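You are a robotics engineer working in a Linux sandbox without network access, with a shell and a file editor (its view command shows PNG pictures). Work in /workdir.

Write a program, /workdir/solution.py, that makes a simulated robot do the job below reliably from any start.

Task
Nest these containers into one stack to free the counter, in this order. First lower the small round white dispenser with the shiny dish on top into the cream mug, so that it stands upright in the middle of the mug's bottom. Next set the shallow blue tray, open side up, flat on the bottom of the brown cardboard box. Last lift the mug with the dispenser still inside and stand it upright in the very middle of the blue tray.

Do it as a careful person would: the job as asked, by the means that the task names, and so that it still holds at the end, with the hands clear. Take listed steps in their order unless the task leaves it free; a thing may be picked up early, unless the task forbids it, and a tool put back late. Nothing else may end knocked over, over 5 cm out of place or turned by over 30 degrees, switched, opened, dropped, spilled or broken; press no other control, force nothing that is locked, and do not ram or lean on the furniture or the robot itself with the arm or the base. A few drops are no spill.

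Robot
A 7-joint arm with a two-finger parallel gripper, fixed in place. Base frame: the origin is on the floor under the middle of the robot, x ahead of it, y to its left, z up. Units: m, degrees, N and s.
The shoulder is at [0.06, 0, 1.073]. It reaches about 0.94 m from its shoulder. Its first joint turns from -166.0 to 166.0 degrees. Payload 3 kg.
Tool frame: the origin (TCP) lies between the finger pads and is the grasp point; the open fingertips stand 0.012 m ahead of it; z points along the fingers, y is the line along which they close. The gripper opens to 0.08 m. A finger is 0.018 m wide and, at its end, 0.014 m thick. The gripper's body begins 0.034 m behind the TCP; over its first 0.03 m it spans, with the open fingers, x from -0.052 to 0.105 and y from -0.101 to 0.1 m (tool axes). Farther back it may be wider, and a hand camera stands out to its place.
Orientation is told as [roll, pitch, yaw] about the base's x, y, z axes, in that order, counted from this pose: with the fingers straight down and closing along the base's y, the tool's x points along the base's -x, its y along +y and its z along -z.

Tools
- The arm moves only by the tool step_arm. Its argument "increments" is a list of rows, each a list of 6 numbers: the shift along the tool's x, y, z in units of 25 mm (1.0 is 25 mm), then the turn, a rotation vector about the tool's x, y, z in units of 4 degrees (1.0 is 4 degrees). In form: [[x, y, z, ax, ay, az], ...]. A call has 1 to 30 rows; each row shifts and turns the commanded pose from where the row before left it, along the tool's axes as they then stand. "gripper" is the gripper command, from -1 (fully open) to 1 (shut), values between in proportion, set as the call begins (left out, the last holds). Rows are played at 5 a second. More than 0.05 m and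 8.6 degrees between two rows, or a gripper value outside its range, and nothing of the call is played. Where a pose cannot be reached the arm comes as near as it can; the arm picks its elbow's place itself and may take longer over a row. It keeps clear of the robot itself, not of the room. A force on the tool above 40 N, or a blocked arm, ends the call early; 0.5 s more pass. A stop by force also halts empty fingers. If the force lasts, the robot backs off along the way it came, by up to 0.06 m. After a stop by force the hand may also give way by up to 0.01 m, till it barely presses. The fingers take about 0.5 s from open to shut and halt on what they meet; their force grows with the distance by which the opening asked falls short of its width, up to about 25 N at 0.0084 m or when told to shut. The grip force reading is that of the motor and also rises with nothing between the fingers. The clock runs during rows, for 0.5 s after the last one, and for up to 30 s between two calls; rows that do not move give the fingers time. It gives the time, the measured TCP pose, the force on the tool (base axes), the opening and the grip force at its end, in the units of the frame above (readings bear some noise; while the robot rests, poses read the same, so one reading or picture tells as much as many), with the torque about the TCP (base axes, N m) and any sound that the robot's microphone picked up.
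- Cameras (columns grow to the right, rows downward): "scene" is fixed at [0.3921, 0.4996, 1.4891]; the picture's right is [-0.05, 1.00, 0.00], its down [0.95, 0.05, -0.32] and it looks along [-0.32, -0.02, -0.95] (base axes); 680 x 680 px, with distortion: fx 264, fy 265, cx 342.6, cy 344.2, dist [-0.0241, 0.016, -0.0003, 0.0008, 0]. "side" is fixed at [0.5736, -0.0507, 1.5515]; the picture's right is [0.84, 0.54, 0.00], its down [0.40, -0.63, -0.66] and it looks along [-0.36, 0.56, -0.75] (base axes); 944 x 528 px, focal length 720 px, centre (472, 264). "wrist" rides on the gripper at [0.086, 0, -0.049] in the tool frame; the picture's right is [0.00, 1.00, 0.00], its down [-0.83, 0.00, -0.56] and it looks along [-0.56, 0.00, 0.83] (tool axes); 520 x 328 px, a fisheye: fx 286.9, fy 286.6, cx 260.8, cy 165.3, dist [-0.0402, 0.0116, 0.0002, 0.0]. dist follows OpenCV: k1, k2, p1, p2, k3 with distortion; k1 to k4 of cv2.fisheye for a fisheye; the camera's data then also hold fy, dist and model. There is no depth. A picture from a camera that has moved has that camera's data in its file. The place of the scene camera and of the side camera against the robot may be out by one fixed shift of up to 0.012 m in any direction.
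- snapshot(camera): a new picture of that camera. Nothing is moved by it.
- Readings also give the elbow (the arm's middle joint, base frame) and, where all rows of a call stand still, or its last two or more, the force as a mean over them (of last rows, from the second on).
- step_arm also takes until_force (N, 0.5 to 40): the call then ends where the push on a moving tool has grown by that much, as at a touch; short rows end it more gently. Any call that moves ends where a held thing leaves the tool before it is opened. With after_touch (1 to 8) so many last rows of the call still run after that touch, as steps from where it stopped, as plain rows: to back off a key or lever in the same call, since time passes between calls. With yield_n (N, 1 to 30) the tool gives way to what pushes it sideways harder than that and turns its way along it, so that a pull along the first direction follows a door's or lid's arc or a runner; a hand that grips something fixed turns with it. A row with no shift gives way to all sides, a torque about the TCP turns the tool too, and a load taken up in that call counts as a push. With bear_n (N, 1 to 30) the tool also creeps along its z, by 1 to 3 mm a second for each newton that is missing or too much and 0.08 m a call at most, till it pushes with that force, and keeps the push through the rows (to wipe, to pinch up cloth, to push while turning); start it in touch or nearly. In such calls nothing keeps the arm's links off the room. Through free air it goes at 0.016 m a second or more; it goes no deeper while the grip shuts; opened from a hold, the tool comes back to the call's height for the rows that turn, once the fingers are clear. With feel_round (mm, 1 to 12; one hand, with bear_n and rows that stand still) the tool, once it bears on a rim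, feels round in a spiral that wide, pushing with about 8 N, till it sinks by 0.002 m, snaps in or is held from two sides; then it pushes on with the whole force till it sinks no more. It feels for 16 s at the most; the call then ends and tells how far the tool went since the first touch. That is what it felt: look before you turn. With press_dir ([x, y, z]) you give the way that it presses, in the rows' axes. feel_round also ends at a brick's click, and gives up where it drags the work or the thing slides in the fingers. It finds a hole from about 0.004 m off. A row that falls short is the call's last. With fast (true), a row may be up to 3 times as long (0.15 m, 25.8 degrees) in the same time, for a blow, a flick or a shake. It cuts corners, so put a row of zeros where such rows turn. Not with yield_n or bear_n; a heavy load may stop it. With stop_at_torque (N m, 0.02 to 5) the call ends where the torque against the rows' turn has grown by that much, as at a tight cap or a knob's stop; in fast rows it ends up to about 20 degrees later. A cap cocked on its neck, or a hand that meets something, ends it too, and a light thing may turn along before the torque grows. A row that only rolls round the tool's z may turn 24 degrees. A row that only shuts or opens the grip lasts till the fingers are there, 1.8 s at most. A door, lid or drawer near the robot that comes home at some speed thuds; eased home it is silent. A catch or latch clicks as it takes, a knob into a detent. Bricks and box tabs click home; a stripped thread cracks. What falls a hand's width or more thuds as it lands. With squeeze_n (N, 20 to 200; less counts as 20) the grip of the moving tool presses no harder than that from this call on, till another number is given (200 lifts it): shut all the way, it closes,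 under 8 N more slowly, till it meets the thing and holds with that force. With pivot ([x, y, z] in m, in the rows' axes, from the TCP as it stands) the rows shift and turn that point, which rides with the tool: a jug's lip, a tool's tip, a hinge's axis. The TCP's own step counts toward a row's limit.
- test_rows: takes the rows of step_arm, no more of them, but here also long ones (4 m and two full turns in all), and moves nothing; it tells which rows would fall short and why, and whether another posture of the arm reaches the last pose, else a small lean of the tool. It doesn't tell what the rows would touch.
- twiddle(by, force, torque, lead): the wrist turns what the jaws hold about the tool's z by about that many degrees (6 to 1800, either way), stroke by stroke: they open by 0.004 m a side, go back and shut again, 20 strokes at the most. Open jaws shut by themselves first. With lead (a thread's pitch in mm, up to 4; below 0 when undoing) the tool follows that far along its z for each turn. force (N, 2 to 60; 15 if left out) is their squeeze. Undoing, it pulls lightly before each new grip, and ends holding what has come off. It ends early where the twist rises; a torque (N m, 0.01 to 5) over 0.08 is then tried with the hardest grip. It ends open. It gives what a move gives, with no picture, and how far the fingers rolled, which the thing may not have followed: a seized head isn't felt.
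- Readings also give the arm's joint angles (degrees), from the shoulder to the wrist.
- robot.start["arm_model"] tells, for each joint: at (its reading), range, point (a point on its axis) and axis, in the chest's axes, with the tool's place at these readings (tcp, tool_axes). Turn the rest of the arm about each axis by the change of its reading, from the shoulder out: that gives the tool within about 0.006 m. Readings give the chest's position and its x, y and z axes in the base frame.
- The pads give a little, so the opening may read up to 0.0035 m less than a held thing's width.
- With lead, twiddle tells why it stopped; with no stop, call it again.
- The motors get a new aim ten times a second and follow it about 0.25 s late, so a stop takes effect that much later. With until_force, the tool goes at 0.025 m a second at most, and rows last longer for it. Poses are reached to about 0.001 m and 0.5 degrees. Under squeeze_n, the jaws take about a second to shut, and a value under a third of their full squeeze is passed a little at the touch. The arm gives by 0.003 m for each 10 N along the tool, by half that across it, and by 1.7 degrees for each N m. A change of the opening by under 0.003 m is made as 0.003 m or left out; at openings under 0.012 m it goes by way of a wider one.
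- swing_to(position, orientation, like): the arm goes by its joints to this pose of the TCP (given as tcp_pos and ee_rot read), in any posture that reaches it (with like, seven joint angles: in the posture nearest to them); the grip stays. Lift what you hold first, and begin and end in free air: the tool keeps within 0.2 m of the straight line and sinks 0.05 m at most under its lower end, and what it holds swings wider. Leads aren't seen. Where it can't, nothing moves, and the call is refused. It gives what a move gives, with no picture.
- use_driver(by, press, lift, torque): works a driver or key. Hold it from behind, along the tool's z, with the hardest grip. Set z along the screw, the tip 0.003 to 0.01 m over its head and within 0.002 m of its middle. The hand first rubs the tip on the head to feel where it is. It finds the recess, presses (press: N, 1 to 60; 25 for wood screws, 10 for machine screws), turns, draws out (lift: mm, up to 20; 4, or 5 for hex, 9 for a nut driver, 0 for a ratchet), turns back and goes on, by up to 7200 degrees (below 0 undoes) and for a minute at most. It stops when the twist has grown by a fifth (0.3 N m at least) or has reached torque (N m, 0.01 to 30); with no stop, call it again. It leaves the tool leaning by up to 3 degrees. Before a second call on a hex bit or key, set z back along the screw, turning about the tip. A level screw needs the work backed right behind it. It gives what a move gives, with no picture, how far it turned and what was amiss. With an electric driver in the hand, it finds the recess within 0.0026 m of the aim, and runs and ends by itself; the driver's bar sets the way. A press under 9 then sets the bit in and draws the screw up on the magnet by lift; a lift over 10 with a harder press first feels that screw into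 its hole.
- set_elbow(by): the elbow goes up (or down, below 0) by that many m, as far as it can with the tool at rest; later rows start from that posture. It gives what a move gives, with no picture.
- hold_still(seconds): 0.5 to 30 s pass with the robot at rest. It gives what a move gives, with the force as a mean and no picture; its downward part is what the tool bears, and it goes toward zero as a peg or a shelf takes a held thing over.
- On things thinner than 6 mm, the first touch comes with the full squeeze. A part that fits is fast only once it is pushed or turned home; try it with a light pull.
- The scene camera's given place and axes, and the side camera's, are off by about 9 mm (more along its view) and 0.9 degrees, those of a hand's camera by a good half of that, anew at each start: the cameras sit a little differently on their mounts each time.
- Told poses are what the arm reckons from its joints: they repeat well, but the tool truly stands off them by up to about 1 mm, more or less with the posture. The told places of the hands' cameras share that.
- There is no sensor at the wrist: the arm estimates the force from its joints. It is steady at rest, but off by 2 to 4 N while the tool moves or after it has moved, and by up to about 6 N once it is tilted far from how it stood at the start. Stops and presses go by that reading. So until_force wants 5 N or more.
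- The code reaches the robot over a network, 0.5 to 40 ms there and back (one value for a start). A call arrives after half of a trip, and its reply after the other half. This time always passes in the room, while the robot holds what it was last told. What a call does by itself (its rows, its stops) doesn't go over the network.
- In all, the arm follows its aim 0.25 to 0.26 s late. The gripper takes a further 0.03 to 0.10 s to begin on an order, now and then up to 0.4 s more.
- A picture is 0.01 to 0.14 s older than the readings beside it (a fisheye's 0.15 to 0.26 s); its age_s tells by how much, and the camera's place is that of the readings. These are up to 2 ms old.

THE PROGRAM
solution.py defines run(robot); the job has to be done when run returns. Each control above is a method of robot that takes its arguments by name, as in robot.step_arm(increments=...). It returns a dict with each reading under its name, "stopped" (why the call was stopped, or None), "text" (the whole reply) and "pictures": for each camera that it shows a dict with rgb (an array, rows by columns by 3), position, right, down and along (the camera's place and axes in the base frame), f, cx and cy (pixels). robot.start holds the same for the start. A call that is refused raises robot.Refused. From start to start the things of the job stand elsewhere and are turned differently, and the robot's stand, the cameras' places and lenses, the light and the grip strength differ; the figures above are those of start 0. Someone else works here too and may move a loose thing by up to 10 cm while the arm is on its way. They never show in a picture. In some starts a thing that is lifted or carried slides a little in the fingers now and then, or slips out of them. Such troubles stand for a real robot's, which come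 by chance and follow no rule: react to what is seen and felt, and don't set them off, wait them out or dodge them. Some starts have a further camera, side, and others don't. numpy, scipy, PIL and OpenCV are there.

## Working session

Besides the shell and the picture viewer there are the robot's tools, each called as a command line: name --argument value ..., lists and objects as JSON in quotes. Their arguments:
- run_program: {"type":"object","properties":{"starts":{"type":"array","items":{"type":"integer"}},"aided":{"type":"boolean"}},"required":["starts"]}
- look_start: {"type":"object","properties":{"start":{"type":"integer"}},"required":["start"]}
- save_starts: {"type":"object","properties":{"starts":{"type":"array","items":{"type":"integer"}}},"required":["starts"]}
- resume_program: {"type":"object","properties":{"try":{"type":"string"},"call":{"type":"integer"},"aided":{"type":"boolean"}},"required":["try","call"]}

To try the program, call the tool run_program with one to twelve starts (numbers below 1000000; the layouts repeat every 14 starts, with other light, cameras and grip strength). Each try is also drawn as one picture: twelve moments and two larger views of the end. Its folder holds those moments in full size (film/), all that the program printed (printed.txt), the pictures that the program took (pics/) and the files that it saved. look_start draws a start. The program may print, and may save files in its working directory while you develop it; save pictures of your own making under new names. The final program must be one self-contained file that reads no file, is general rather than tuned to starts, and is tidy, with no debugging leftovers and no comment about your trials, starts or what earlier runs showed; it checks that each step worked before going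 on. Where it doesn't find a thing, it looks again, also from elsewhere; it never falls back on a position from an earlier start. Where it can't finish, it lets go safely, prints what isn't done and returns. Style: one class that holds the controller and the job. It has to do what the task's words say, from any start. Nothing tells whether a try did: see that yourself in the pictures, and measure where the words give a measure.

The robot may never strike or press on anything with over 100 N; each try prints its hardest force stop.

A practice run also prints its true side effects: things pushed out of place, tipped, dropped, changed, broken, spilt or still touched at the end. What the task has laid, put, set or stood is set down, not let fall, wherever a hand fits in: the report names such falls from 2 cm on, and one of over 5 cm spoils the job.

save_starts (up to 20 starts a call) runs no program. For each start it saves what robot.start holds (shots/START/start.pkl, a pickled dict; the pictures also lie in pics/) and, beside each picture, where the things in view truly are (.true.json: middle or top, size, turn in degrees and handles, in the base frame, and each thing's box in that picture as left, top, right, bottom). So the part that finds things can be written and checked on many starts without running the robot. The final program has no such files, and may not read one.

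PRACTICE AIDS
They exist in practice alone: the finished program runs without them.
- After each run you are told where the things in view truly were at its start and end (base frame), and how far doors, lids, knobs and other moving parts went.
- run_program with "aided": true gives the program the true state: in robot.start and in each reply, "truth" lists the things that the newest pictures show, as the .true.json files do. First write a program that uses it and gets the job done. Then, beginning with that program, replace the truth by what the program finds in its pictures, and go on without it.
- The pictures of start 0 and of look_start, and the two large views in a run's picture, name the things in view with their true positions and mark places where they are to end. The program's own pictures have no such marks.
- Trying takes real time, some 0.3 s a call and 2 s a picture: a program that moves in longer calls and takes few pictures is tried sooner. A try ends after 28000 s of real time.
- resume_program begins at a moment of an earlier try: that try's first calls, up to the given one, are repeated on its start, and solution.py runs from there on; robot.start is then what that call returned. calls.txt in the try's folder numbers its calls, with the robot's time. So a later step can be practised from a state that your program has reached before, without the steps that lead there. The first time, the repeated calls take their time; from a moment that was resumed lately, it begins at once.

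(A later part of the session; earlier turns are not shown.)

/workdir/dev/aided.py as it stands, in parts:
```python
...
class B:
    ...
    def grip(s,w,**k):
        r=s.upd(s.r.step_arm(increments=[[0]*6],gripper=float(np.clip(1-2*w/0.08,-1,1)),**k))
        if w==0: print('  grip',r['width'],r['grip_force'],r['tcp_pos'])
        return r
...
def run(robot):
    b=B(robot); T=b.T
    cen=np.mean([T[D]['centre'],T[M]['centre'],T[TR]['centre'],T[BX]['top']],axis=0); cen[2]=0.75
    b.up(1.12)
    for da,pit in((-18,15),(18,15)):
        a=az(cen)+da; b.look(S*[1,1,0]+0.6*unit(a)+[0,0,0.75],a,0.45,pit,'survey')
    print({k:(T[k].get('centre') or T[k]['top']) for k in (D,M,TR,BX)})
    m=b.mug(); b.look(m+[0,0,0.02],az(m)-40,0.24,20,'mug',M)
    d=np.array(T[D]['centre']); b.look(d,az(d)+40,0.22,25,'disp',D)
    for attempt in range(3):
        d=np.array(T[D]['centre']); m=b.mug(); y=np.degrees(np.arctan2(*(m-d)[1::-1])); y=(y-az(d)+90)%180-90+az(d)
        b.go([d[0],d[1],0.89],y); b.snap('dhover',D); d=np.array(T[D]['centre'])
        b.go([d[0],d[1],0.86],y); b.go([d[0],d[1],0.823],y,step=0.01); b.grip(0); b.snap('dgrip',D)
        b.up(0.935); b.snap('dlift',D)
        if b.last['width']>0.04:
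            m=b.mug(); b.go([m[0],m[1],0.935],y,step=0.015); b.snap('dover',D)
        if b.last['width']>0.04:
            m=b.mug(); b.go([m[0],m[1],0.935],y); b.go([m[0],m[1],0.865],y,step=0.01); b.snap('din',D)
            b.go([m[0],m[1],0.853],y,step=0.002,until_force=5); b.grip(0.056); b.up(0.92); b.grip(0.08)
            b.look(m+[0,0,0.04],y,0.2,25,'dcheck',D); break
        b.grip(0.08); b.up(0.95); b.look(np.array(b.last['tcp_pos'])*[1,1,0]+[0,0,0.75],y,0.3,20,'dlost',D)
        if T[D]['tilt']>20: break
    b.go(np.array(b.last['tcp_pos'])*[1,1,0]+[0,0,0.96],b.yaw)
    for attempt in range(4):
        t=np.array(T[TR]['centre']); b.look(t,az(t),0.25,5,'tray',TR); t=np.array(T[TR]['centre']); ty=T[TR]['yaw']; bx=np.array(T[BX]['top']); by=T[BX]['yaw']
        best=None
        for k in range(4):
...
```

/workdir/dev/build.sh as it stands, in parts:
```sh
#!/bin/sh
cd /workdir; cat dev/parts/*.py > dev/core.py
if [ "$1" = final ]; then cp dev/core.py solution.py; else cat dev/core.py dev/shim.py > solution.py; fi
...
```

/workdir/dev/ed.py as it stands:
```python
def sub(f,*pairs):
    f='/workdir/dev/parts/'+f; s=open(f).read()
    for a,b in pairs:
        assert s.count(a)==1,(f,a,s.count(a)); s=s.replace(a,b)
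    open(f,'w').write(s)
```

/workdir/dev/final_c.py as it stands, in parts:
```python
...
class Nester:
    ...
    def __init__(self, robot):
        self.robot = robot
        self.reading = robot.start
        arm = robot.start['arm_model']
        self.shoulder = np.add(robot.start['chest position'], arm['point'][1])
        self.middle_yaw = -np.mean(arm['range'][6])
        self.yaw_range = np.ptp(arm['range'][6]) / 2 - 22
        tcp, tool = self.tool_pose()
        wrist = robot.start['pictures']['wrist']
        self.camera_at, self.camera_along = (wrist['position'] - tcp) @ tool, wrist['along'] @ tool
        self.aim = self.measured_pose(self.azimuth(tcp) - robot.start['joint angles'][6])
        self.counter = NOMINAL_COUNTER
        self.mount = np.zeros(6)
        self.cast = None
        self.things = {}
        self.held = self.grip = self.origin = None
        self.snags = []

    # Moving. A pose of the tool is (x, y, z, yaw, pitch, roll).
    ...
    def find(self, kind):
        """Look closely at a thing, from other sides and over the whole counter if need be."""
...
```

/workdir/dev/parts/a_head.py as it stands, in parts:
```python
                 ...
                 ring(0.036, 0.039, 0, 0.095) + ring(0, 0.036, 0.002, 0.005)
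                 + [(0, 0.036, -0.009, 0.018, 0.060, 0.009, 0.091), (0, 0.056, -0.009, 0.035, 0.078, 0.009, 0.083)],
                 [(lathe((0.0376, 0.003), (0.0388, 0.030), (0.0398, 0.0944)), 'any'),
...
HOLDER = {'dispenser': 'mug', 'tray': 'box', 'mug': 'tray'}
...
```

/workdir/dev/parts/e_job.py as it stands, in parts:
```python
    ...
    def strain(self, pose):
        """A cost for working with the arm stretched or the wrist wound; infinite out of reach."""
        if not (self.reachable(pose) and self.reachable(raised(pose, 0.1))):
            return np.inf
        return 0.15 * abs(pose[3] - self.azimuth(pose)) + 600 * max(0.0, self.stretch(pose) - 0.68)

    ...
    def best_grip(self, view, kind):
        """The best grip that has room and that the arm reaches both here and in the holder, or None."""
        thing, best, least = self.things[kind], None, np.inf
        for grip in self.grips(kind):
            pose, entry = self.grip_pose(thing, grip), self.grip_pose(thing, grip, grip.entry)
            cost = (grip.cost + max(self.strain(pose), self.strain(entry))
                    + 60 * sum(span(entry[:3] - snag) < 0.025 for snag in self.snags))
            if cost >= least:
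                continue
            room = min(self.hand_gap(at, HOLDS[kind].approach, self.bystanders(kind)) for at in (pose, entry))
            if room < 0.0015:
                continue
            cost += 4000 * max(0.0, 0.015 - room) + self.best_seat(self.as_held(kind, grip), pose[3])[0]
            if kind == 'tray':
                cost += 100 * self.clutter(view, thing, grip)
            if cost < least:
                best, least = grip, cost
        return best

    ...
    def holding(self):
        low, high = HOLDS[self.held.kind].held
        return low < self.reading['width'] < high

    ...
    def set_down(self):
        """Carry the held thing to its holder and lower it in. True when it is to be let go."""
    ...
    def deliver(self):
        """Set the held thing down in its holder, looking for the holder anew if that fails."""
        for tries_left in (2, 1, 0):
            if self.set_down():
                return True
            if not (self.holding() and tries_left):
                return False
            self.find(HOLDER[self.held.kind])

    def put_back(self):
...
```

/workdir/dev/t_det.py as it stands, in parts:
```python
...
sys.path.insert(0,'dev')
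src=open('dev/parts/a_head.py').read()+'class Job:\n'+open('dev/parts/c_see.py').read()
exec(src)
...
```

```bash
cd /workdir && grep -n "def deliver" -A10 dev/parts/e_job.py && python3 - <<'E'
import sys; sys.path.insert(0,'dev')
from ed import sub
sub('a_head.py',("(0, 0.036, -0.009, 0.018, 0.060, 0.009, 0.091), (0, 0.056, -0.009, 0.035, 0.078, 0.009, 0.083)",
                 "(0, 0.036, -0.007, 0.018, 0.060, 0.007, 0.091), (0, 0.056, -0.007, 0.035, 0.078, 0.007, 0.083)"))
import glob
f=[p.split('/')[-1] for p in glob.glob('dev/parts/*.py') if 'self.snags = []' in open(p).read()][0]
sub(f,("        self.snags = []\n","        self.snags, self.poor_grips = [], []\n"))
sub('e_job.py',
("""            cost = (grip.cost + max(self.strain(pose), self.strain(entry))
""","""            cost = (grip.cost + max(self.strain(pose), self.strain(entry)) + 30 * self.poor_grips.count((kind, grip.yaw))
"""),
("""        for tries_left in (2, 1, 0):
            if self.set_down():
                return True
            if not (self.holding() and tries_left):
                return False
            self.find(HOLDER[self.held.kind])
""","""        for attempt in range(3):
            if attempt:
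                self.find(HOLDER[self.held.kind])
            if self.set_down():
                return True
            if not self.holding():
                return False
        self.poor_grips.append((self.held.kind, self.grip.yaw))
        return False
"""))
sub('e_job.py',
("""            cost = (grip.cost + max(self.strain(pose), self.strain(entry)) + 30 * self.poor_grips.count((kind, grip.yaw))
""","""            cost = (grip.cost + max(self.strain(pose), self.strain(entry))
                    + 30 * self.poor_grips.count((kind, grip.yaw))
"""))
E
sh dev/build.sh final && cp solution.py dev/final_d.py && sha256sum solution.py; awk 'length>120' solution.py; diff dev/final_c.py solution.py; python3 -c "import ast;ast.parse(open('solution.py').read())"
```

```text
270:    def deliver(self):
271-        """Set the held thing down in its holder, looking for the holder anew if that fails."""
272-        for tries_left in (2, 1, 0):
273-            if self.set_down():
274-                return True
275-            if not (self.holding() and tries_left):
276-                return False
277-            self.find(HOLDER[self.held.kind])
278-
279-    def put_back(self):
280-        """Stand the held thing where it was taken from."""
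1103 solution.py
b9667f0d411d9db65d278c06609152bff83f2a6fd305345cdd69ff0afd98179b  solution.py
129c129
<                  + [(0, 0.036, -0.009, 0.018, 0.060, 0.009, 0.091), (0, 0.056, -0.009, 0.035, 0.078, 0.009, 0.083)],
---
>                  + [(0, 0.036, -0.007, 0.018, 0.060, 0.007, 0.091), (0, 0.056, -0.007, 0.035, 0.078, 0.007, 0.083)],
296c296
<         self.snags = []
---
>         self.snags, self.poor_grips = [], []
856a857
>                     + 30 * self.poor_grips.count((kind, grip.yaw))
1016c1017,1019
<         for tries_left in (2, 1, 0):
---
>         for attempt in range(3):
>             if attempt:
>                 self.find(HOLDER[self.held.kind])
1019c1022
<             if not (self.holding() and tries_left):
---
>             if not self.holding():
1021c1024,1025
<             self.find(HOLDER[self.held.kind])
---
>         self.poor_grips.append((self.held.kind, self.grip.yaw))
>         return False
```

run_program --starts '[258,259,260,261,262,263,264,265,266,267,268,269]'

```text
start 258: the program ran to its end; ended at 231 s after 230 calls; force stops 0; side effects: none; picture: runs/041_start258/film.png
truly, at the start (base frame, m): alcohol dispenser middle [0.327, 0.416, 0.784], turned 108.0 degrees; mug middle [0.321, 0.318, 0.797], turned -180.0 degrees; parts tray middle [0.309, 0.602, 0.76], turned 71.0 degrees; box for repaired phones top [0.57, 0.5, 0.752], turned 0.0 degrees
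truly, at the end (base frame, m): alcohol dispenser middle [0.576, 0.501, 0.796], turned 98.0 degrees; mug middle [0.553, 0.502, 0.802], turned 173.0 degrees; parts tray middle [0.571, 0.5, 0.762], turned -1.0 degrees; box for repaired phones top [0.57, 0.5, 0.752], turned 0.0 degrees; box for repaired phones middle [0.57, 0.5, 0.78], turned 0.0 degrees; pliers middle [0.629, 0.662, 0.758], turned -15.0 degrees; notebook middle [0.64, 0.31, 0.756], turned 85.0 degrees; insulating tape middle [0.51, 0.8, 0.759], turned 0.0 degrees
truly, parts that move: orange cupboard door turns from 0 (shut) to 100 (open) degrees: 0 at the start, 0 to 0 on the way, 0 at the end
Done: the dispenser stands in the mug, the mug in the tray and the tray in the box.

start 259: the program ran to its end; ended at 218 s after 218 calls; force stops 0; side effects: none; picture: runs/041_start259/film.png
truly, at the start (base frame, m): alcohol dispenser middle [0.392, 0.347, 0.784], turned -131.0 degrees; mug middle [0.386, 0.222, 0.797], turned -30.0 degrees; parts tray middle [0.314, 0.6, 0.76], turned 74.0 degrees; box for repaired phones top [0.521, 0.529, 0.752], turned -179.0 degrees
truly, at the end (base frame, m): alcohol dispenser middle [0.523, 0.531, 0.796], turned -104.0 degrees; mug middle [0.54, 0.53, 0.802], turned -4.0 degrees; parts tray middle [0.522, 0.531, 0.762], turned 2.0 degrees; box for repaired phones top [0.521, 0.529, 0.752], turned -179.0 degrees; box for repaired phones middle [0.521, 0.529, 0.78], turned -179.0 degrees; pliers middle [0.589, 0.672, 0.758], turned -15.0 degrees; notebook middle [0.6, 0.32, 0.756], turned 85.0 degrees; insulating tape middle [0.47, 0.81, 0.759], turned 0.0 degrees; cotton bud pot middle [0.73, 0.82, 0.797], turned 0.0 degrees
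truly, parts that move: orange cupboard door turns from 0 (shut) to 100 (open) degrees: 0 at the start, 0 to 0 on the way, 0 at the end
Done: the dispenser stands in the mug, the mug in the tray and the tray in the box.

start 260: the program ran to its end; ended at 205 s after 195 calls; force stops 0; side effects: none; picture: runs/041_start260/film.png
truly, at the start (base frame, m): alcohol dispenser middle [0.316, 0.393, 0.784], turned -36.0 degrees; mug middle [0.327, 0.218, 0.797], turned -121.0 degrees; parts tray middle [0.344, 0.587, 0.759], turned 13.0 degrees; box for repaired phones top [0.57, 0.407, 0.752], turned 0.0 degrees; box for repaired phones middle [0.57, 0.407, 0.78], turned 0.0 degrees; notebook middle [0.64, 0.217, 0.756], turned 85.0 degrees
truly, at the end (base frame, m): alcohol dispenser middle [0.572, 0.409, 0.796], turned -92.0 degrees; mug middle [0.553, 0.407, 0.802], turned -177.0 degrees; parts tray middle [0.571, 0.408, 0.762], turned 0.0 degrees; box for repaired phones top [0.57, 0.407, 0.752], turned 0.0 degrees; box for repaired phones middle [0.57, 0.407, 0.78], turned 0.0 degrees; pliers middle [0.629, 0.569, 0.758], turned -15.0 degrees; notebook middle [0.64, 0.217, 0.756], turned 85.0 degrees; insulating tape middle [0.51, 0.707, 0.759], turned 0.0 degrees
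truly, parts that move: orange cupboard door turns from 0 (shut) to 100 (open) degrees: 0 at the start, 0 to 0 on the way, 0 at the end
Done: the dispenser stands in the mug, the mug in the tray and the tray in the box.

start 261: the program ran to its end; ended at 201 s after 195 calls; force stops 0; side effects: none; picture: runs/041_start261/film.png
truly, at the start (base frame, m): alcohol dispenser middle [0.363, 0.472, 0.784], turned -34.0 degrees; mug middle [0.352, 0.296, 0.797], turned 158.0 degrees; parts tray middle [0.382, 0.572, 0.759], turned -4.0 degrees; box for repaired phones top [0.57, 0.455, 0.752], turned 0.0 degrees
truly, at the end (base frame, m): alcohol dispenser middle [0.569, 0.456, 0.796], turned -16.0 degrees; mug middle [0.552, 0.454, 0.802], turned -176.0 degrees; parts tray middle [0.57, 0.455, 0.762], turned 0.0 degrees; box for repaired phones top [0.57, 0.455, 0.752], turned 0.0 degrees; box for repaired phones middle [0.57, 0.455, 0.78], turned 0.0 degrees; pliers middle [0.629, 0.617, 0.758], turned -15.0 degrees; notebook middle [0.64, 0.265, 0.756], turned 85.0 degrees; insulating tape middle [0.51, 0.755, 0.759], turned 0.0 degrees
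truly, parts that move: orange cupboard door turns from 0 (shut) to 100 (open) degrees: 0 at the start, 0 to 0 on the way, 0 at the end
Done: the dispenser stands in the mug, the mug in the tray and the tray in the box.

start 262: the program ran to its end; ended at 208 s after 199 calls; force stops 0; side effects: none; picture: runs/041_start262/film.png
truly, at the start (base frame, m): alcohol dispenser middle [0.361, 0.512, 0.784], turned -60.0 degrees; mug middle [0.362, 0.388, 0.797], turned -132.0 degrees; parts tray middle [0.376, 0.831, 0.76], turned -22.0 degrees; box for repaired phones top [0.548, 0.51, 0.752], turned 0.0 degrees; box for repaired phones middle [0.548, 0.51, 0.78], turned 0.0 degrees; notebook middle [0.618, 0.32, 0.756], turned 85.0 degrees
truly, at the end (base frame, m): alcohol dispenser middle [0.548, 0.511, 0.796], turned -118.0 degrees; mug middle [0.531, 0.511, 0.802], turned -178.0 degrees; parts tray middle [0.55, 0.511, 0.762], turned 0.0 degrees; box for repaired phones top [0.548, 0.51, 0.752], turned 0.0 degrees; box for repaired phones middle [0.548, 0.51, 0.78], turned 0.0 degrees; pliers middle [0.607, 0.672, 0.758], turned -15.0 degrees; notebook middle [0.618, 0.32, 0.756], turned 85.0 degrees; insulating tape middle [0.488, 0.81, 0.759], turned 0.0 degrees
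Done: the dispenser stands in the mug, the mug in the tray and the tray in the box.

start 263: the program ran to its end; ended at 305 s after 303 calls; force stops 0; side effects: none; picture: runs/041_start263/film.png
truly, at the start (base frame, m): alcohol dispenser middle [0.601, 0.003, 0.784], turned 119.0 degrees; mug middle [0.51, -0.074, 0.797], turned -56.0 degrees; parts tray middle [0.835, 0.344, 0.759], turned -113.0 degrees; box for repaired phones top [0.79, -0.016, 0.752], turned -45.0 degrees; notebook middle [0.705, -0.2, 0.756], turned 40.0 degrees
truly, at the end (base frame, m): alcohol dispenser middle [0.791, -0.014, 0.796], turned 114.0 degrees; mug middle [0.803, -0.027, 0.802], turned -48.0 degrees; parts tray middle [0.791, -0.014, 0.762], turned 138.0 degrees; box for repaired phones top [0.789, -0.016, 0.752], turned -45.0 degrees; box for repaired phones middle [0.789, -0.016, 0.78], turned -45.0 degrees; pliers middle [0.946, 0.057, 0.758], turned -60.0 degrees; notebook middle [0.705, -0.2, 0.756], turned 40.0 degrees; cotton bud pot middle [1.096, 0.064, 0.797], turned -45.0 degrees; insulating tape middle [0.96, 0.238, 0.759], turned -45.0 degrees
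Lost hold of the dispenser.
Lost hold of the tray.
Done: the dispenser stands in the mug, the mug in the tray and the tray in the box.

start 264: the program ran to its end; ended at 230 s after 212 calls; force stops 0; side effects: none; picture: runs/041_start264/film.png
truly, at the start (base frame, m): alcohol dispenser middle [0.447, 0.439, 0.784], turned -11.0 degrees; mug middle [0.388, 0.302, 0.797], turned -63.0 degrees; parts tray middle [0.42, 0.556, 0.759], turned -7.0 degrees; box for repaired phones top [0.656, 0.56, 0.752], turned 0.0 degrees
truly, at the end (base frame, m): alcohol dispenser middle [0.657, 0.564, 0.796], turned 58.0 degrees; mug middle [0.676, 0.567, 0.802], turned 4.0 degrees; parts tray middle [0.658, 0.565, 0.762], turned -1.0 degrees; box for repaired phones top [0.656, 0.56, 0.752], turned 0.0 degrees; box for repaired phones middle [0.656, 0.56, 0.78], turned 0.0 degrees; notebook middle [0.726, 0.37, 0.756], turned 85.0 degrees; pliers middle [0.715, 0.722, 0.758], turned -15.0 degrees; insulating tape middle [0.596, 0.86, 0.759], turned 0.0 degrees
truly, parts that move: orange cupboard door turns from 0 (shut) to 100 (open) degrees: 0 at the start, 0 to 0 on the way, 0 at the end
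Done: the dispenser stands in the mug, the mug in the tray and the tray in the box.

start 265: the program ran to its end; ended at 210 s after 198 calls; force stops 0; side effects: none; picture: runs/041_start265/film.png
truly, at the start (base frame, m): alcohol dispenser middle [0.623, 0.101, 0.784], turned 44.0 degrees; mug middle [0.403, -0.063, 0.797], turned 154.0 degrees; parts tray middle [0.749, 0.285, 0.76], turned -162.0 degrees; box for repaired phones top [0.736, -0.015, 0.752], turned -45.0 degrees
truly, at the end (base frame, m): alcohol dispenser middle [0.736, -0.014, 0.796], turned 33.0 degrees; mug middle [0.723, -0.003, 0.802], turned 139.0 degrees; parts tray middle [0.736, -0.014, 0.762], turned 135.0 degrees; box for repaired phones top [0.736, -0.015, 0.752], turned -45.0 degrees; box for repaired phones middle [0.736, -0.015, 0.78], turned -45.0 degrees; pliers middle [0.893, 0.059, 0.758], turned -60.0 degrees; notebook middle [0.651, -0.198, 0.756], turned 40.0 degrees; insulating tape middle [0.906, 0.24, 0.759], turned -45.0 degrees; cotton bud pot middle [1.096, 0.064, 0.797], turned -45.0 degrees
Done: the dispenser stands in the mug, the mug in the tray and the tray in the box.

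start 266: the program ran to its end; ended at 205 s after 198 calls; force stops 0; side effects: none; picture: runs/041_start266/film.png
truly, at the start (base frame, m): alcohol dispenser middle [0.305, 0.304, 0.785], turned 116.0 degrees; mug middle [0.434, 0.294, 0.797], turned -91.0 degrees; parts tray middle [0.416, 0.719, 0.759], turned -91.0 degrees; box for repaired phones top [0.57, 0.472, 0.752], turned 0.0 degrees; box for repaired phones middle [0.57, 0.472, 0.78], turned 0.0 degrees; notebook middle [0.64, 0.282, 0.756], turned 85.0 degrees
truly, at the end (base frame, m): alcohol dispenser middle [0.572, 0.47, 0.796], turned -150.0 degrees; mug middle [0.589, 0.473, 0.802], turned 3.0 degrees; parts tray middle [0.571, 0.472, 0.762], turned 180.0 degrees; box for repaired phones top [0.57, 0.472, 0.752], turned 0.0 degrees; box for repaired phones middle [0.57, 0.472, 0.78], turned 0.0 degrees; pliers middle [0.629, 0.634, 0.758], turned -15.0 degrees; notebook middle [0.64, 0.282, 0.756], turned 85.0 degrees; insulating tape middle [0.51, 0.772, 0.759], turned 0.0 degrees
Done: the dispenser stands in the mug, the mug in the tray and the tray in the box.

start 267: the program ran to its end; ended at 225 s after 221 calls; force stops 0; side effects: none; picture: runs/041_start267/film.png
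truly, at the start (base frame, m): alcohol dispenser middle [0.379, 0.504, 0.784], turned -64.0 degrees; mug middle [0.347, 0.289, 0.797], turned 30.0 degrees; parts tray middle [0.326, 0.789, 0.76], turned -56.0 degrees; box for repaired phones top [0.57, 0.475, 0.752], turned 0.0 degrees; box for repaired phones middle [0.57, 0.475, 0.78], turned 0.0 degrees; notebook middle [0.64, 0.285, 0.756], turned 85.0 degrees
truly, at the end (base frame, m): alcohol dispenser middle [0.568, 0.479, 0.796], turned -107.0 degrees; mug middle [0.589, 0.476, 0.802], turned 3.0 degrees; parts tray middle [0.572, 0.475, 0.762], turned 180.0 degrees; box for repaired phones top [0.57, 0.475, 0.752], turned 0.0 degrees; box for repaired phones middle [0.57, 0.475, 0.78], turned 0.0 degrees; pliers middle [0.629, 0.637, 0.758], turned -15.0 degrees; notebook middle [0.64, 0.285, 0.756], turned 85.0 degrees; insulating tape middle [0.51, 0.775, 0.759], turned 0.0 degrees
Done: the dispenser stands in the mug, the mug in the tray and the tray in the box.

start 268: the program ran to its end; ended at 200 s after 193 calls; force stops 0; side effects: none; picture: runs/041_start268/film.png
truly, at the start (base frame, m): alcohol dispenser middle [0.373, 0.465, 0.784], turned -70.0 degrees; mug middle [0.386, 0.25, 0.797], turned 5.0 degrees; parts tray middle [0.455, 0.746, 0.759], turned -93.0 degrees; box for repaired phones top [0.568, 0.56, 0.752], turned 0.0 degrees
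truly, at the end (base frame, m): alcohol dispenser middle [0.57, 0.561, 0.796], turned -85.0 degrees; mug middle [0.587, 0.563, 0.802], turned 5.0 degrees; parts tray middle [0.569, 0.561, 0.762], turned -180.0 degrees; box for repaired phones top [0.568, 0.56, 0.752], turned 0.0 degrees; box for repaired phones middle [0.568, 0.56, 0.78], turned 0.0 degrees; notebook middle [0.638, 0.37, 0.756], turned 85.0 degrees; pliers middle [0.627, 0.722, 0.758], turned -15.0 degrees; insulating tape middle [0.508, 0.86, 0.759], turned 0.0 degrees
truly, parts that move: orange cupboard door turns from 0 (shut) to 100 (open) degrees: 0 at the start, 0 to 0 on the way, 0 at the end
Lost hold of the dispenser.
Done: the dispenser stands in the mug, the mug in the tray and the tray in the box.

start 269: the program ran to its end; ended at 215 s after 202 calls; force stops 0; side effects: none; picture: runs/041_start269/film.png
truly, at the start (base frame, m): alcohol dispenser middle [0.409, 0.553, 0.784], turned 20.0 degrees; mug middle [0.476, 0.33, 0.797], turned -101.0 degrees; parts tray middle [0.364, 0.67, 0.759], turned 114.0 degrees; box for repaired phones top [0.611, 0.51, 0.752], turned 0.0 degrees
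truly, at the end (base frame, m): alcohol dispenser middle [0.609, 0.515, 0.796], turned -68.0 degrees; mug middle [0.59, 0.51, 0.802], turned -177.0 degrees; parts tray middle [0.608, 0.511, 0.762], turned 179.0 degrees; box for repaired phones top [0.611, 0.51, 0.752], turned 0.0 degrees; box for repaired phones middle [0.611, 0.51, 0.78], turned 0.0 degrees; pliers middle [0.67, 0.672, 0.758], turned -15.0 degrees; notebook middle [0.681, 0.32, 0.756], turned 85.0 degrees; insulating tape middle [0.551, 0.81, 0.759], turned 0.0 degrees; cotton bud pot middle [0.73, 0.82, 0.797], turned 0.0 degrees
Done: the dispenser stands in the mug, the mug in the tray and the tray in the box.
```

```bash
cd /workdir && cmp solution.py dev/final_d.py && sha256sum solution.py && wc -l solution.py && ls runs | tail -15 && for s in 263 268; do echo == $s; cat runs/041_start$s/printed.txt; ls runs/041_start$s runs/041_start$s/film; ls runs/041_start$s/pics | grep png | tr '\n' ' '; done
```

```text
b9667f0d411d9db65d278c06609152bff83f2a6fd305345cdd69ff0afd98179b  solution.py
1103 solution.py
039_start256
039_start257
040_start255
041_start258
041_start259
041_start260
041_start261
041_start262
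041_start263
041_start264
041_start265
041_start266
041_start267
041_start268
041_start269
== 263
Lost hold of the dispenser.
Lost hold of the tray.
Done: the dispenser stands in the mug, the mug in the tray and the tray in the box.
runs/041_start263:
calls.txt
film
film.png
pics
printed.txt
solution.py

runs/041_start263/film:
00_0s.png
01_20s.png
02_46s.png
03_64s.png
04_81s.png
05_102s.png
06_121s.png
07_153s.png
08_180s.png
09_213s.png
10_263s.png
11_305s.png
000_scene.png 000_side.png 000_wrist.png 006_wrist.png 010_wrist.png 014_wrist.png 017_wrist.png 021_wrist.png 024_wrist.png 030_wrist.png 034_wrist.png 045_wrist.png 056_wrist.png 059_wrist.png 065_wrist.png 068_wrist.png 074_wrist.png 078_wrist.png 084_wrist.png 087_wrist.png 099_wrist.png 103_wrist.png 111_wrist.png 128_wrist.png 132_wrist.png 135_wrist.png 141_wrist.png 145_wrist.png 155_wrist.png 160_wrist.png 170_wrist.png 174_wrist.png 179_wrist.png 183_wrist.png 193_wrist.png 198_wrist.png 204_wrist.png 207_wrist.png 227_wrist.png 230_wrist.png 233_wrist.png 238_wrist.png 242_wrist.png 260_wrist.png 263_wrist.png 267_wrist.png 274_wrist.png 278_wrist.png 281_wrist.png 294_wrist.png 297_wrist.png 299_wrist.png 302_wrist.png 321_wrist.png 329_wrist.png 332_wrist.png 335_wrist.png 338_wrist.png == 268
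Lost hold of the dispenser.
Done: the dispenser stands in the mug, the mug in the tray and the tray in the box.
runs/041_start268:
calls.txt
film
film.png
pics
printed.txt
solution.py

runs/041_start268/film:
00_0s.png
01_21s.png
02_33s.png
03_49s.png
04_67s.png
05_81s.png
06_99s.png
07_111s.png
08_131s.png
09_154s.png
10_175s.png
11_200s.png
000_scene.png 000_side.png 000_wrist.png 006_wrist.png 010_wrist.png 016_wrist.png 020_wrist.png 024_wrist.png 027_wrist.png 033_wrist.png 037_wrist.png 047_wrist.png 051_wrist.png 059_wrist.png 068_wrist.png 072_wrist.png 075_wrist.png 081_wrist.png 085_wrist.png 096_wrist.png 101_wrist.png 108_wrist.png 127_wrist.png 130_wrist.png 133_wrist.png 139_wrist.png 142_wrist.png 162_wrist.png 165_wrist.png 170_wrist.png 177_wrist.png 181_wrist.png 184_wrist.png 203_wrist.png 210_wrist.png 214_wrist.png 217_wrist.png 220_wrist.png 
```

```bash
cd /workdir && grep -nE "open\(|pickle|truth|start [0-9]|TODO|debug|imwrite|np\.save" solution.py; grep -n "Lost hold" solution.py; cut -c1-170 runs/041_start268/calls.txt | sed -n 1,90p
```

```text
1036:            print(f'Lost hold of the {thing.kind}.')
1 5.0 s step_arm
2 5.7 s step_arm
3 8.0 s step_arm
4 9.0 s hold_still
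5 9.1 s snapshot
6 15.8 s step_arm
7 16.9 s hold_still
8 16.9 s snapshot
9 17.8 s step_arm
10 21.3 s step_arm
11 22.1 s step_arm
12 23.1 s hold_still
13 23.1 s snapshot
14 26.2 s step_arm
15 27.2 s hold_still
16 27.2 s snapshot
17 32.1 s step_arm
18 33.2 s hold_still
19 33.2 s snapshot
20 35.4 s step_arm
21 36.4 s hold_still
22 36.4 s snapshot
23 37.5 s step_arm
24 38.9 s step_arm
25 39.6 s step_arm
26 40.6 s hold_still
27 40.6 s snapshot
28 43.3 s step_arm
29 44.3 s hold_still
30 44.3 s snapshot
31 45.1 s step_arm
32 45.9 s step_arm
33 46.6 s step_arm
34 47.3 s step_arm
35 48.0 s step_arm
36 48.7 s step_arm
37 49.4 s step_arm
38 50.4 s hold_still
39 50.5 s snapshot
40 52.0 s step_arm
41 53.3 s step_arm
42 54.3 s hold_still
43 54.4 s snapshot
44 55.5 s step_arm
45 57.6 s step_arm
46 59.3 s step_arm
47 61.3 s step_arm
48 62.3 s hold_still
49 62.3 s snapshot
50 63.3 s step_arm
51 66.2 s step_arm
52 67.3 s step_arm
53 68.7 s step_arm
54 69.4 s step_arm
55 70.7 s step_arm
56 71.7 s hold_still
57 71.7 s snapshot
58 75.5 s step_arm
59 76.5 s hold_still
60 76.5 s snapshot
61 78.5 s step_arm
62 79.6 s hold_still
63 79.6 s snapshot
64 81.1 s step_arm
65 82.8 s step_arm
66 83.9 s step_arm
67 84.9 s hold_still
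68 84.9 s snapshot
69 87.3 s step_arm
70 88.3 s hold_still
71 88.3 s snapshot
72 89.1 s step_arm
73 89.8 s step_arm
74 90.5 s step_arm
75 91.4 s step_arm
76 92.1 s step_arm
77 92.8 s step_arm
78 93.6 s step_arm
79 94.3 s step_arm
80 95.3 s hold_still
81 95.3 s snapshot
82 96.3 s step_arm
83 97.6 s step_arm
84 98.6 s hold_still
85 98.6 s snapshot
86 100.2 s step_arm
87 101.1 s step_arm
88 104.6 s step_arm
89 105.5 s step_arm
90 106.5 s hold_still
```

```bash
cd /workdir && cat > /tmp/sheet.py <<'E'
import sys
from PIL import Image, ImageDraw
d,out=sys.argv[1:3]; ns=sys.argv[3:]
W,H=520,328; c=3; r=(len(ns)+c-1)//c
S=Image.new('RGB',(W*c,H*r))
for i,n in enumerate(ns):
    im=Image.open(f'{d}/pics/{n}_wrist.png').convert('RGB').resize((W,H))
    ImageDraw.Draw(im).text((5,5),n,fill=(255,0,0))
    S.paste(im,((i%c)*W,(i//c)*H))
S.save(out)
E
python3 /tmp/sheet.py runs/041_start268 /tmp/s268.png 033 037 047 051 059 068 072 075 220
python3 /tmp/sheet.py runs/041_start263 /tmp/s263.png 034 045 056 059 065 087 099 103 111 145 155 160 170 174 179
sed -n 1015,1103p solution.py
```

```text
    def deliver(self):
        """Set the held thing down in its holder, looking for the holder anew if that fails."""
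        for attempt in range(3):
            if attempt:
                self.find(HOLDER[self.held.kind])
            if self.set_down():
                return True
            if not self.holding():
                return False
        self.poor_grips.append((self.held.kind, self.grip.yaw))
        return False

    def put_back(self):
        """Stand the held thing where it was taken from."""
        if self.holding() and self.travel(raised(self.origin, LIFT)):
            self.lower(raised(self.origin, -0.005))

    def let_go(self):
        """Open the fingers a little and go straight up. Tells how far the thing had left to fall."""
        thing, hold = self.in_hand(), HOLDS[self.held.kind]
        if not self.holding():
            print(f'Lost hold of the {thing.kind}.')
        self.open_to(hold.release if self.holding() else hold.approach)
        landed = self.keep(self.seated(thing))
        self.held = None
        self.move(raised(self.aim, 0.03), step=0.008)
        return thing.foot[2] - landed.foot[2]

    # The job

    def fault(self, view, kind):
        """What is wrong with the way that a thing stands in its holder, or None."""
        holder = self.things[HOLDER[kind]]
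        if not within(self.things[kind], holder):
            return f'the {kind} is not in the {holder.kind}'
        if kind != 'dispenser' and self.perched(self.fit(view, self.things[kind], HANGING)):
            return f'the {kind} does not stand flat in the {holder.kind}'
        if span(self.things[kind].foot - holder.foot) > {'dispenser': 0.01, 'tray': 0.04, 'mug': 0.004}[kind]:
            return f'the {kind} is not in the middle of the {holder.kind}'
        return None

    def nest(self, kind):
        """Bring a thing into its holder, starting afresh until it is seen to stand there.

        A thing that has fallen into its place is taken up and set down again, if the hand fits in.
        """
        holder, fall = HOLDER[kind], 0.0
        for attempt in range(ATTEMPTS + 1):
            if not within(self.things[kind], self.things[holder]):
                self.find(holder)
            view = self.find(kind)
            fault = self.fault(view, kind)
            grip = self.best_grip(view, kind) if (fault or fall > 0.015) and attempt < ATTEMPTS else None
            if grip is None:
                if fault:
                    raise RuntimeError(f'{fault}, and no way is left to take it there')
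                return
            if self.grasp(kind, grip):
                if not (self.lift(slack=0.004 + 0.0005 * attempt) and self.deliver()):
                    self.put_back()
            if self.held:
                fall = self.let_go()
            self.travel(raised(self.aim, max(0.0, self.clear_height(self.aim) - self.aim[2])))
            self.open_to(0.08)

    def work(self):
        """Do the three steps in their order, look the stack over, and end with the hand empty and clear."""
        to_do = list(HOLDER)
        try:
            self.survey()
            for kind in HOLDER:
                self.nest(kind)
                to_do.remove(kind)
            to_do = [kind for kind in HOLDER if self.fault(self.find(kind), kind)]
        except (RuntimeError, self.robot.Refused) as reason:
            print(f'Stopped: {reason}.')
            if self.held:
                self.put_back()
                self.let_go()
        else:
            if not to_do:
                print('Done: the dispenser stands in the mug, the mug in the tray and the tray in the box.')
        for kind in to_do:
            print(f'Not done: the {kind} into the {HOLDER[kind]}.')
        self.travel(self.drawn_in(raised(self.aim, max(0.0, self.counter + 0.28 - self.aim[2])), 0.69))


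def run(robot):
    Nester(robot).work()
```

View /tmp/s268.png

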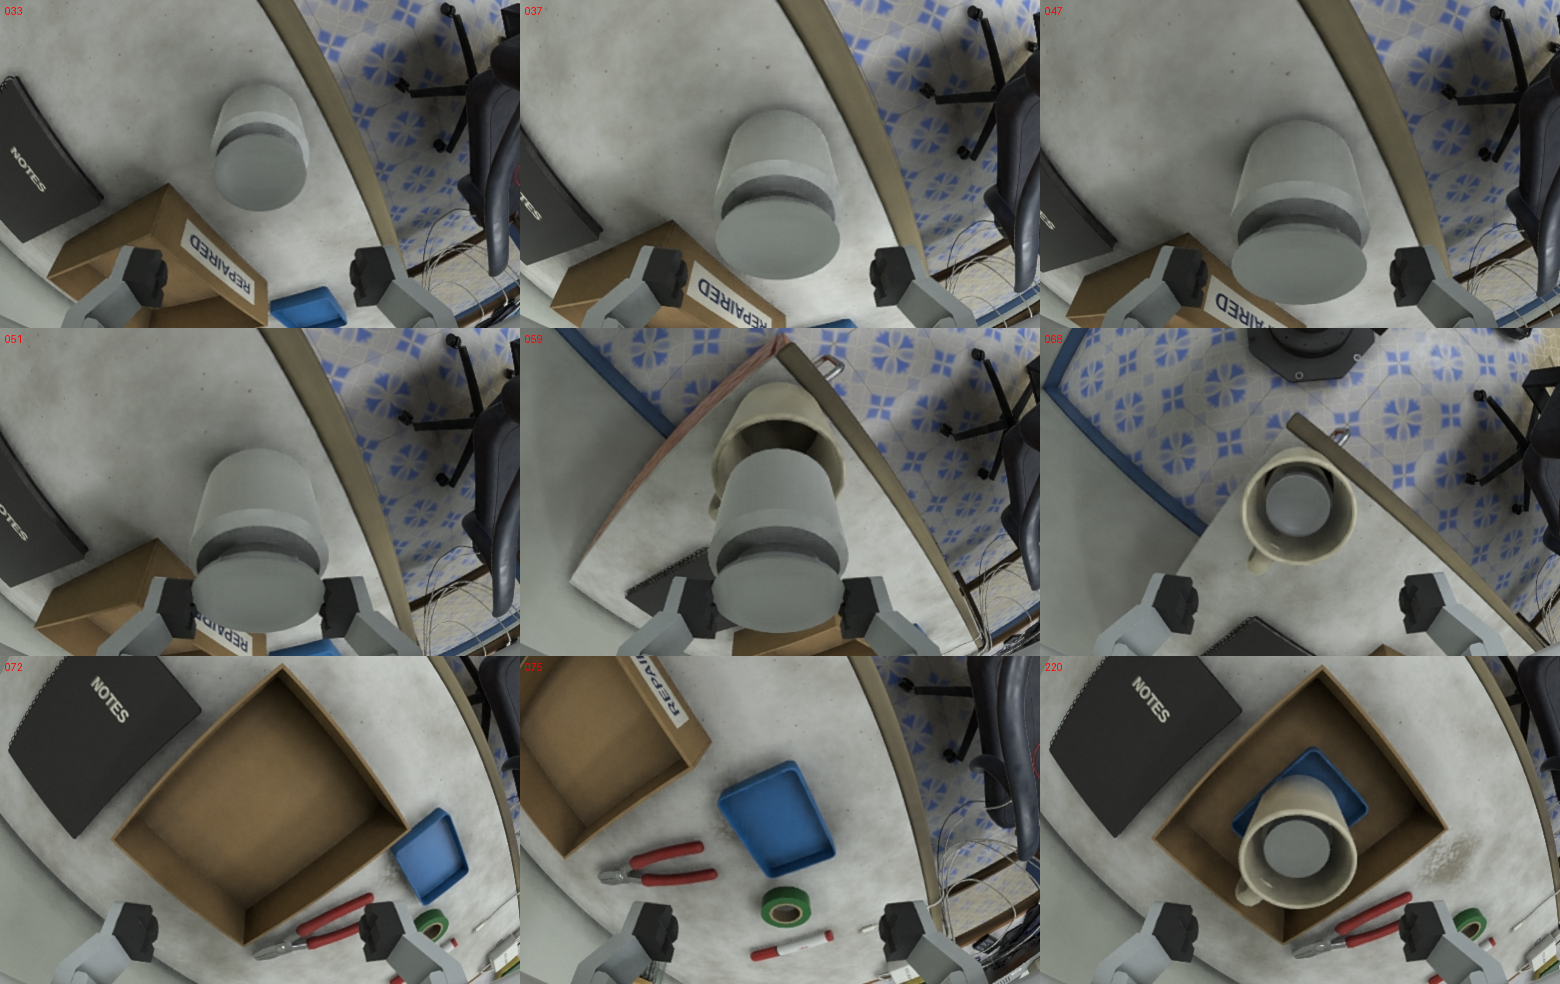

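View /tmp/s263.png

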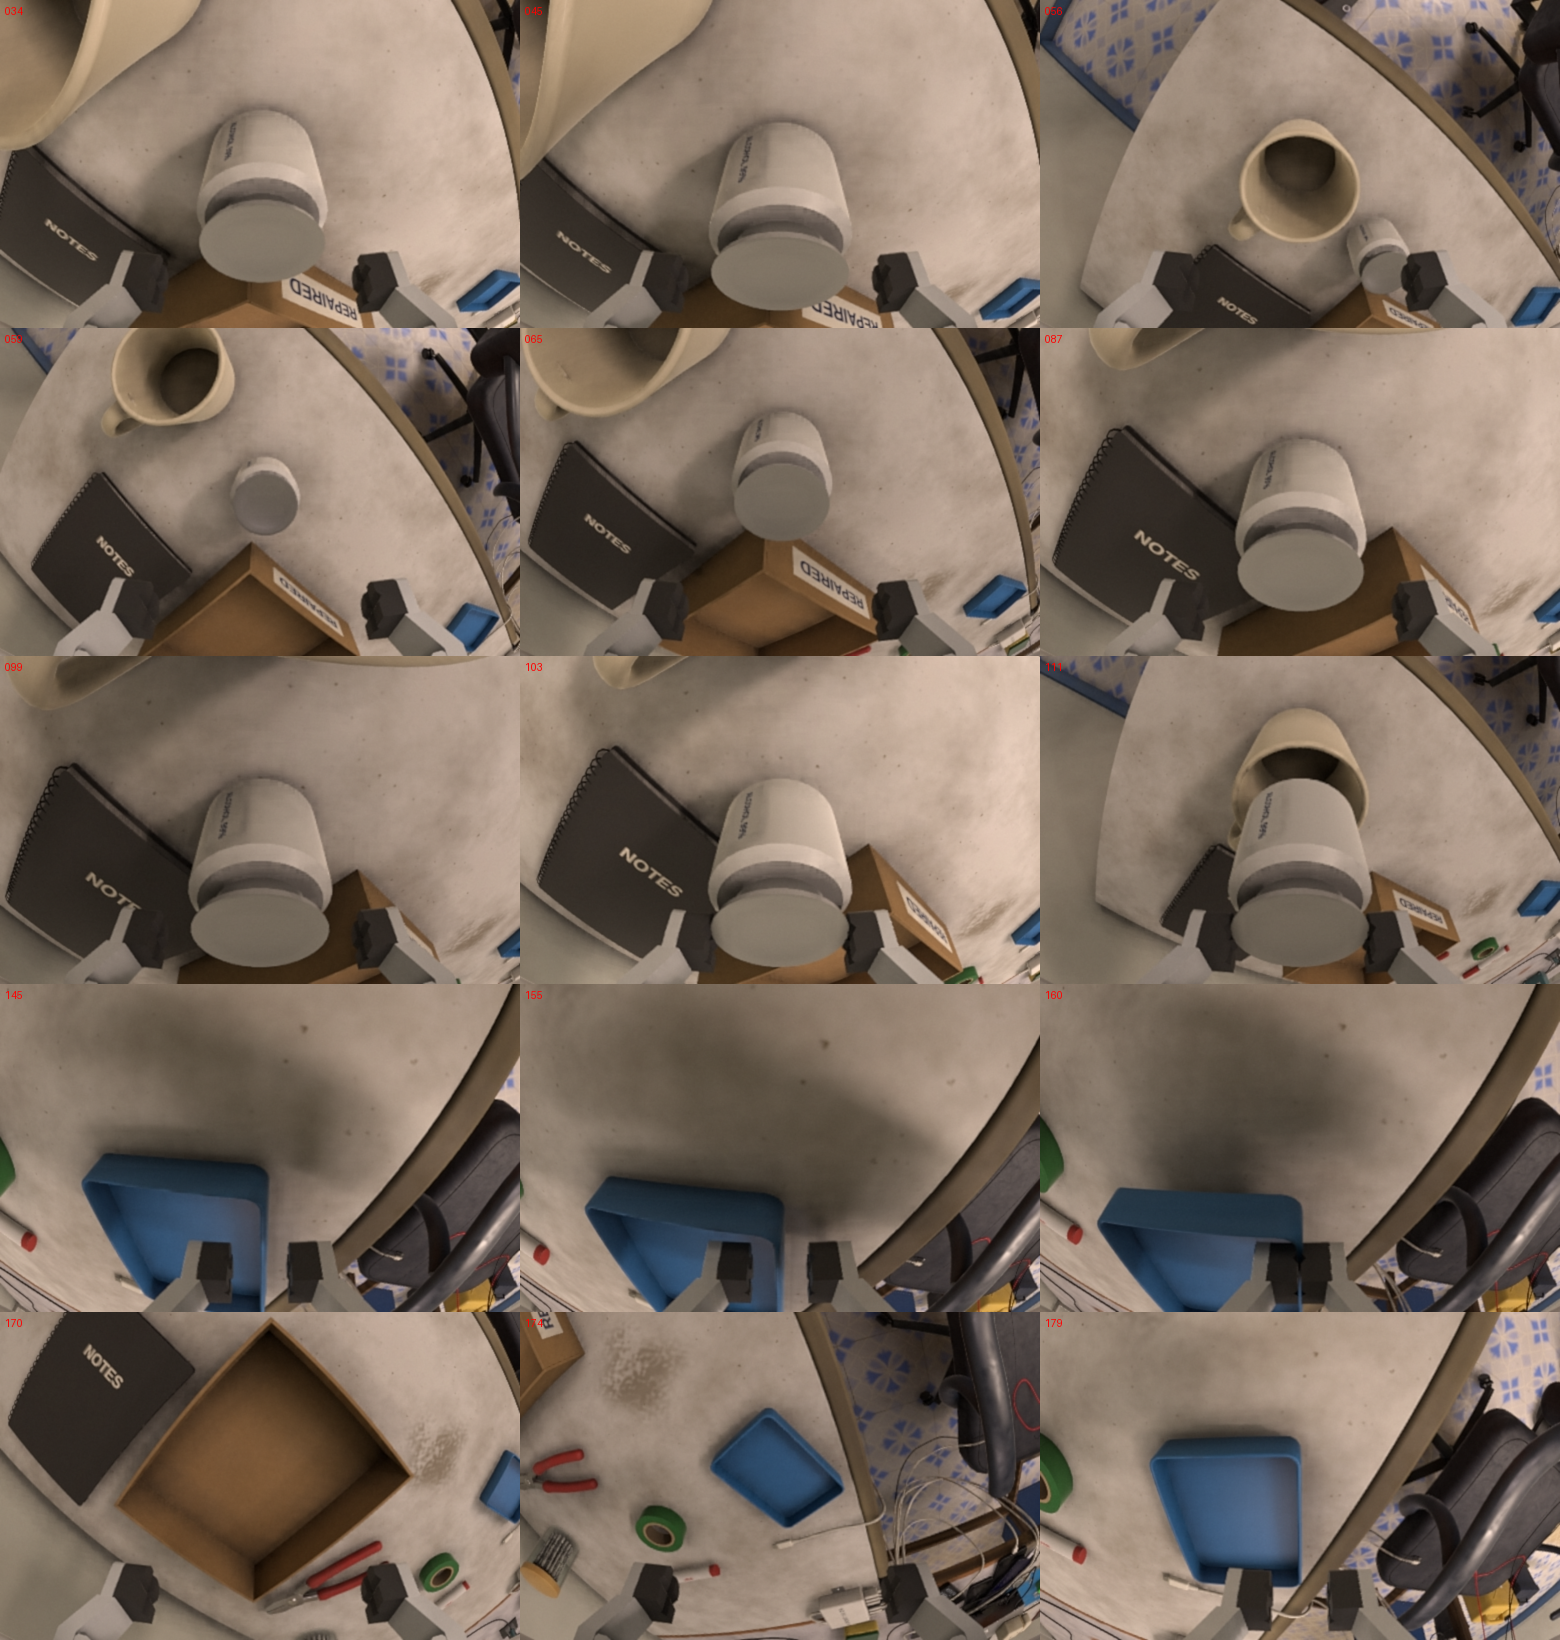

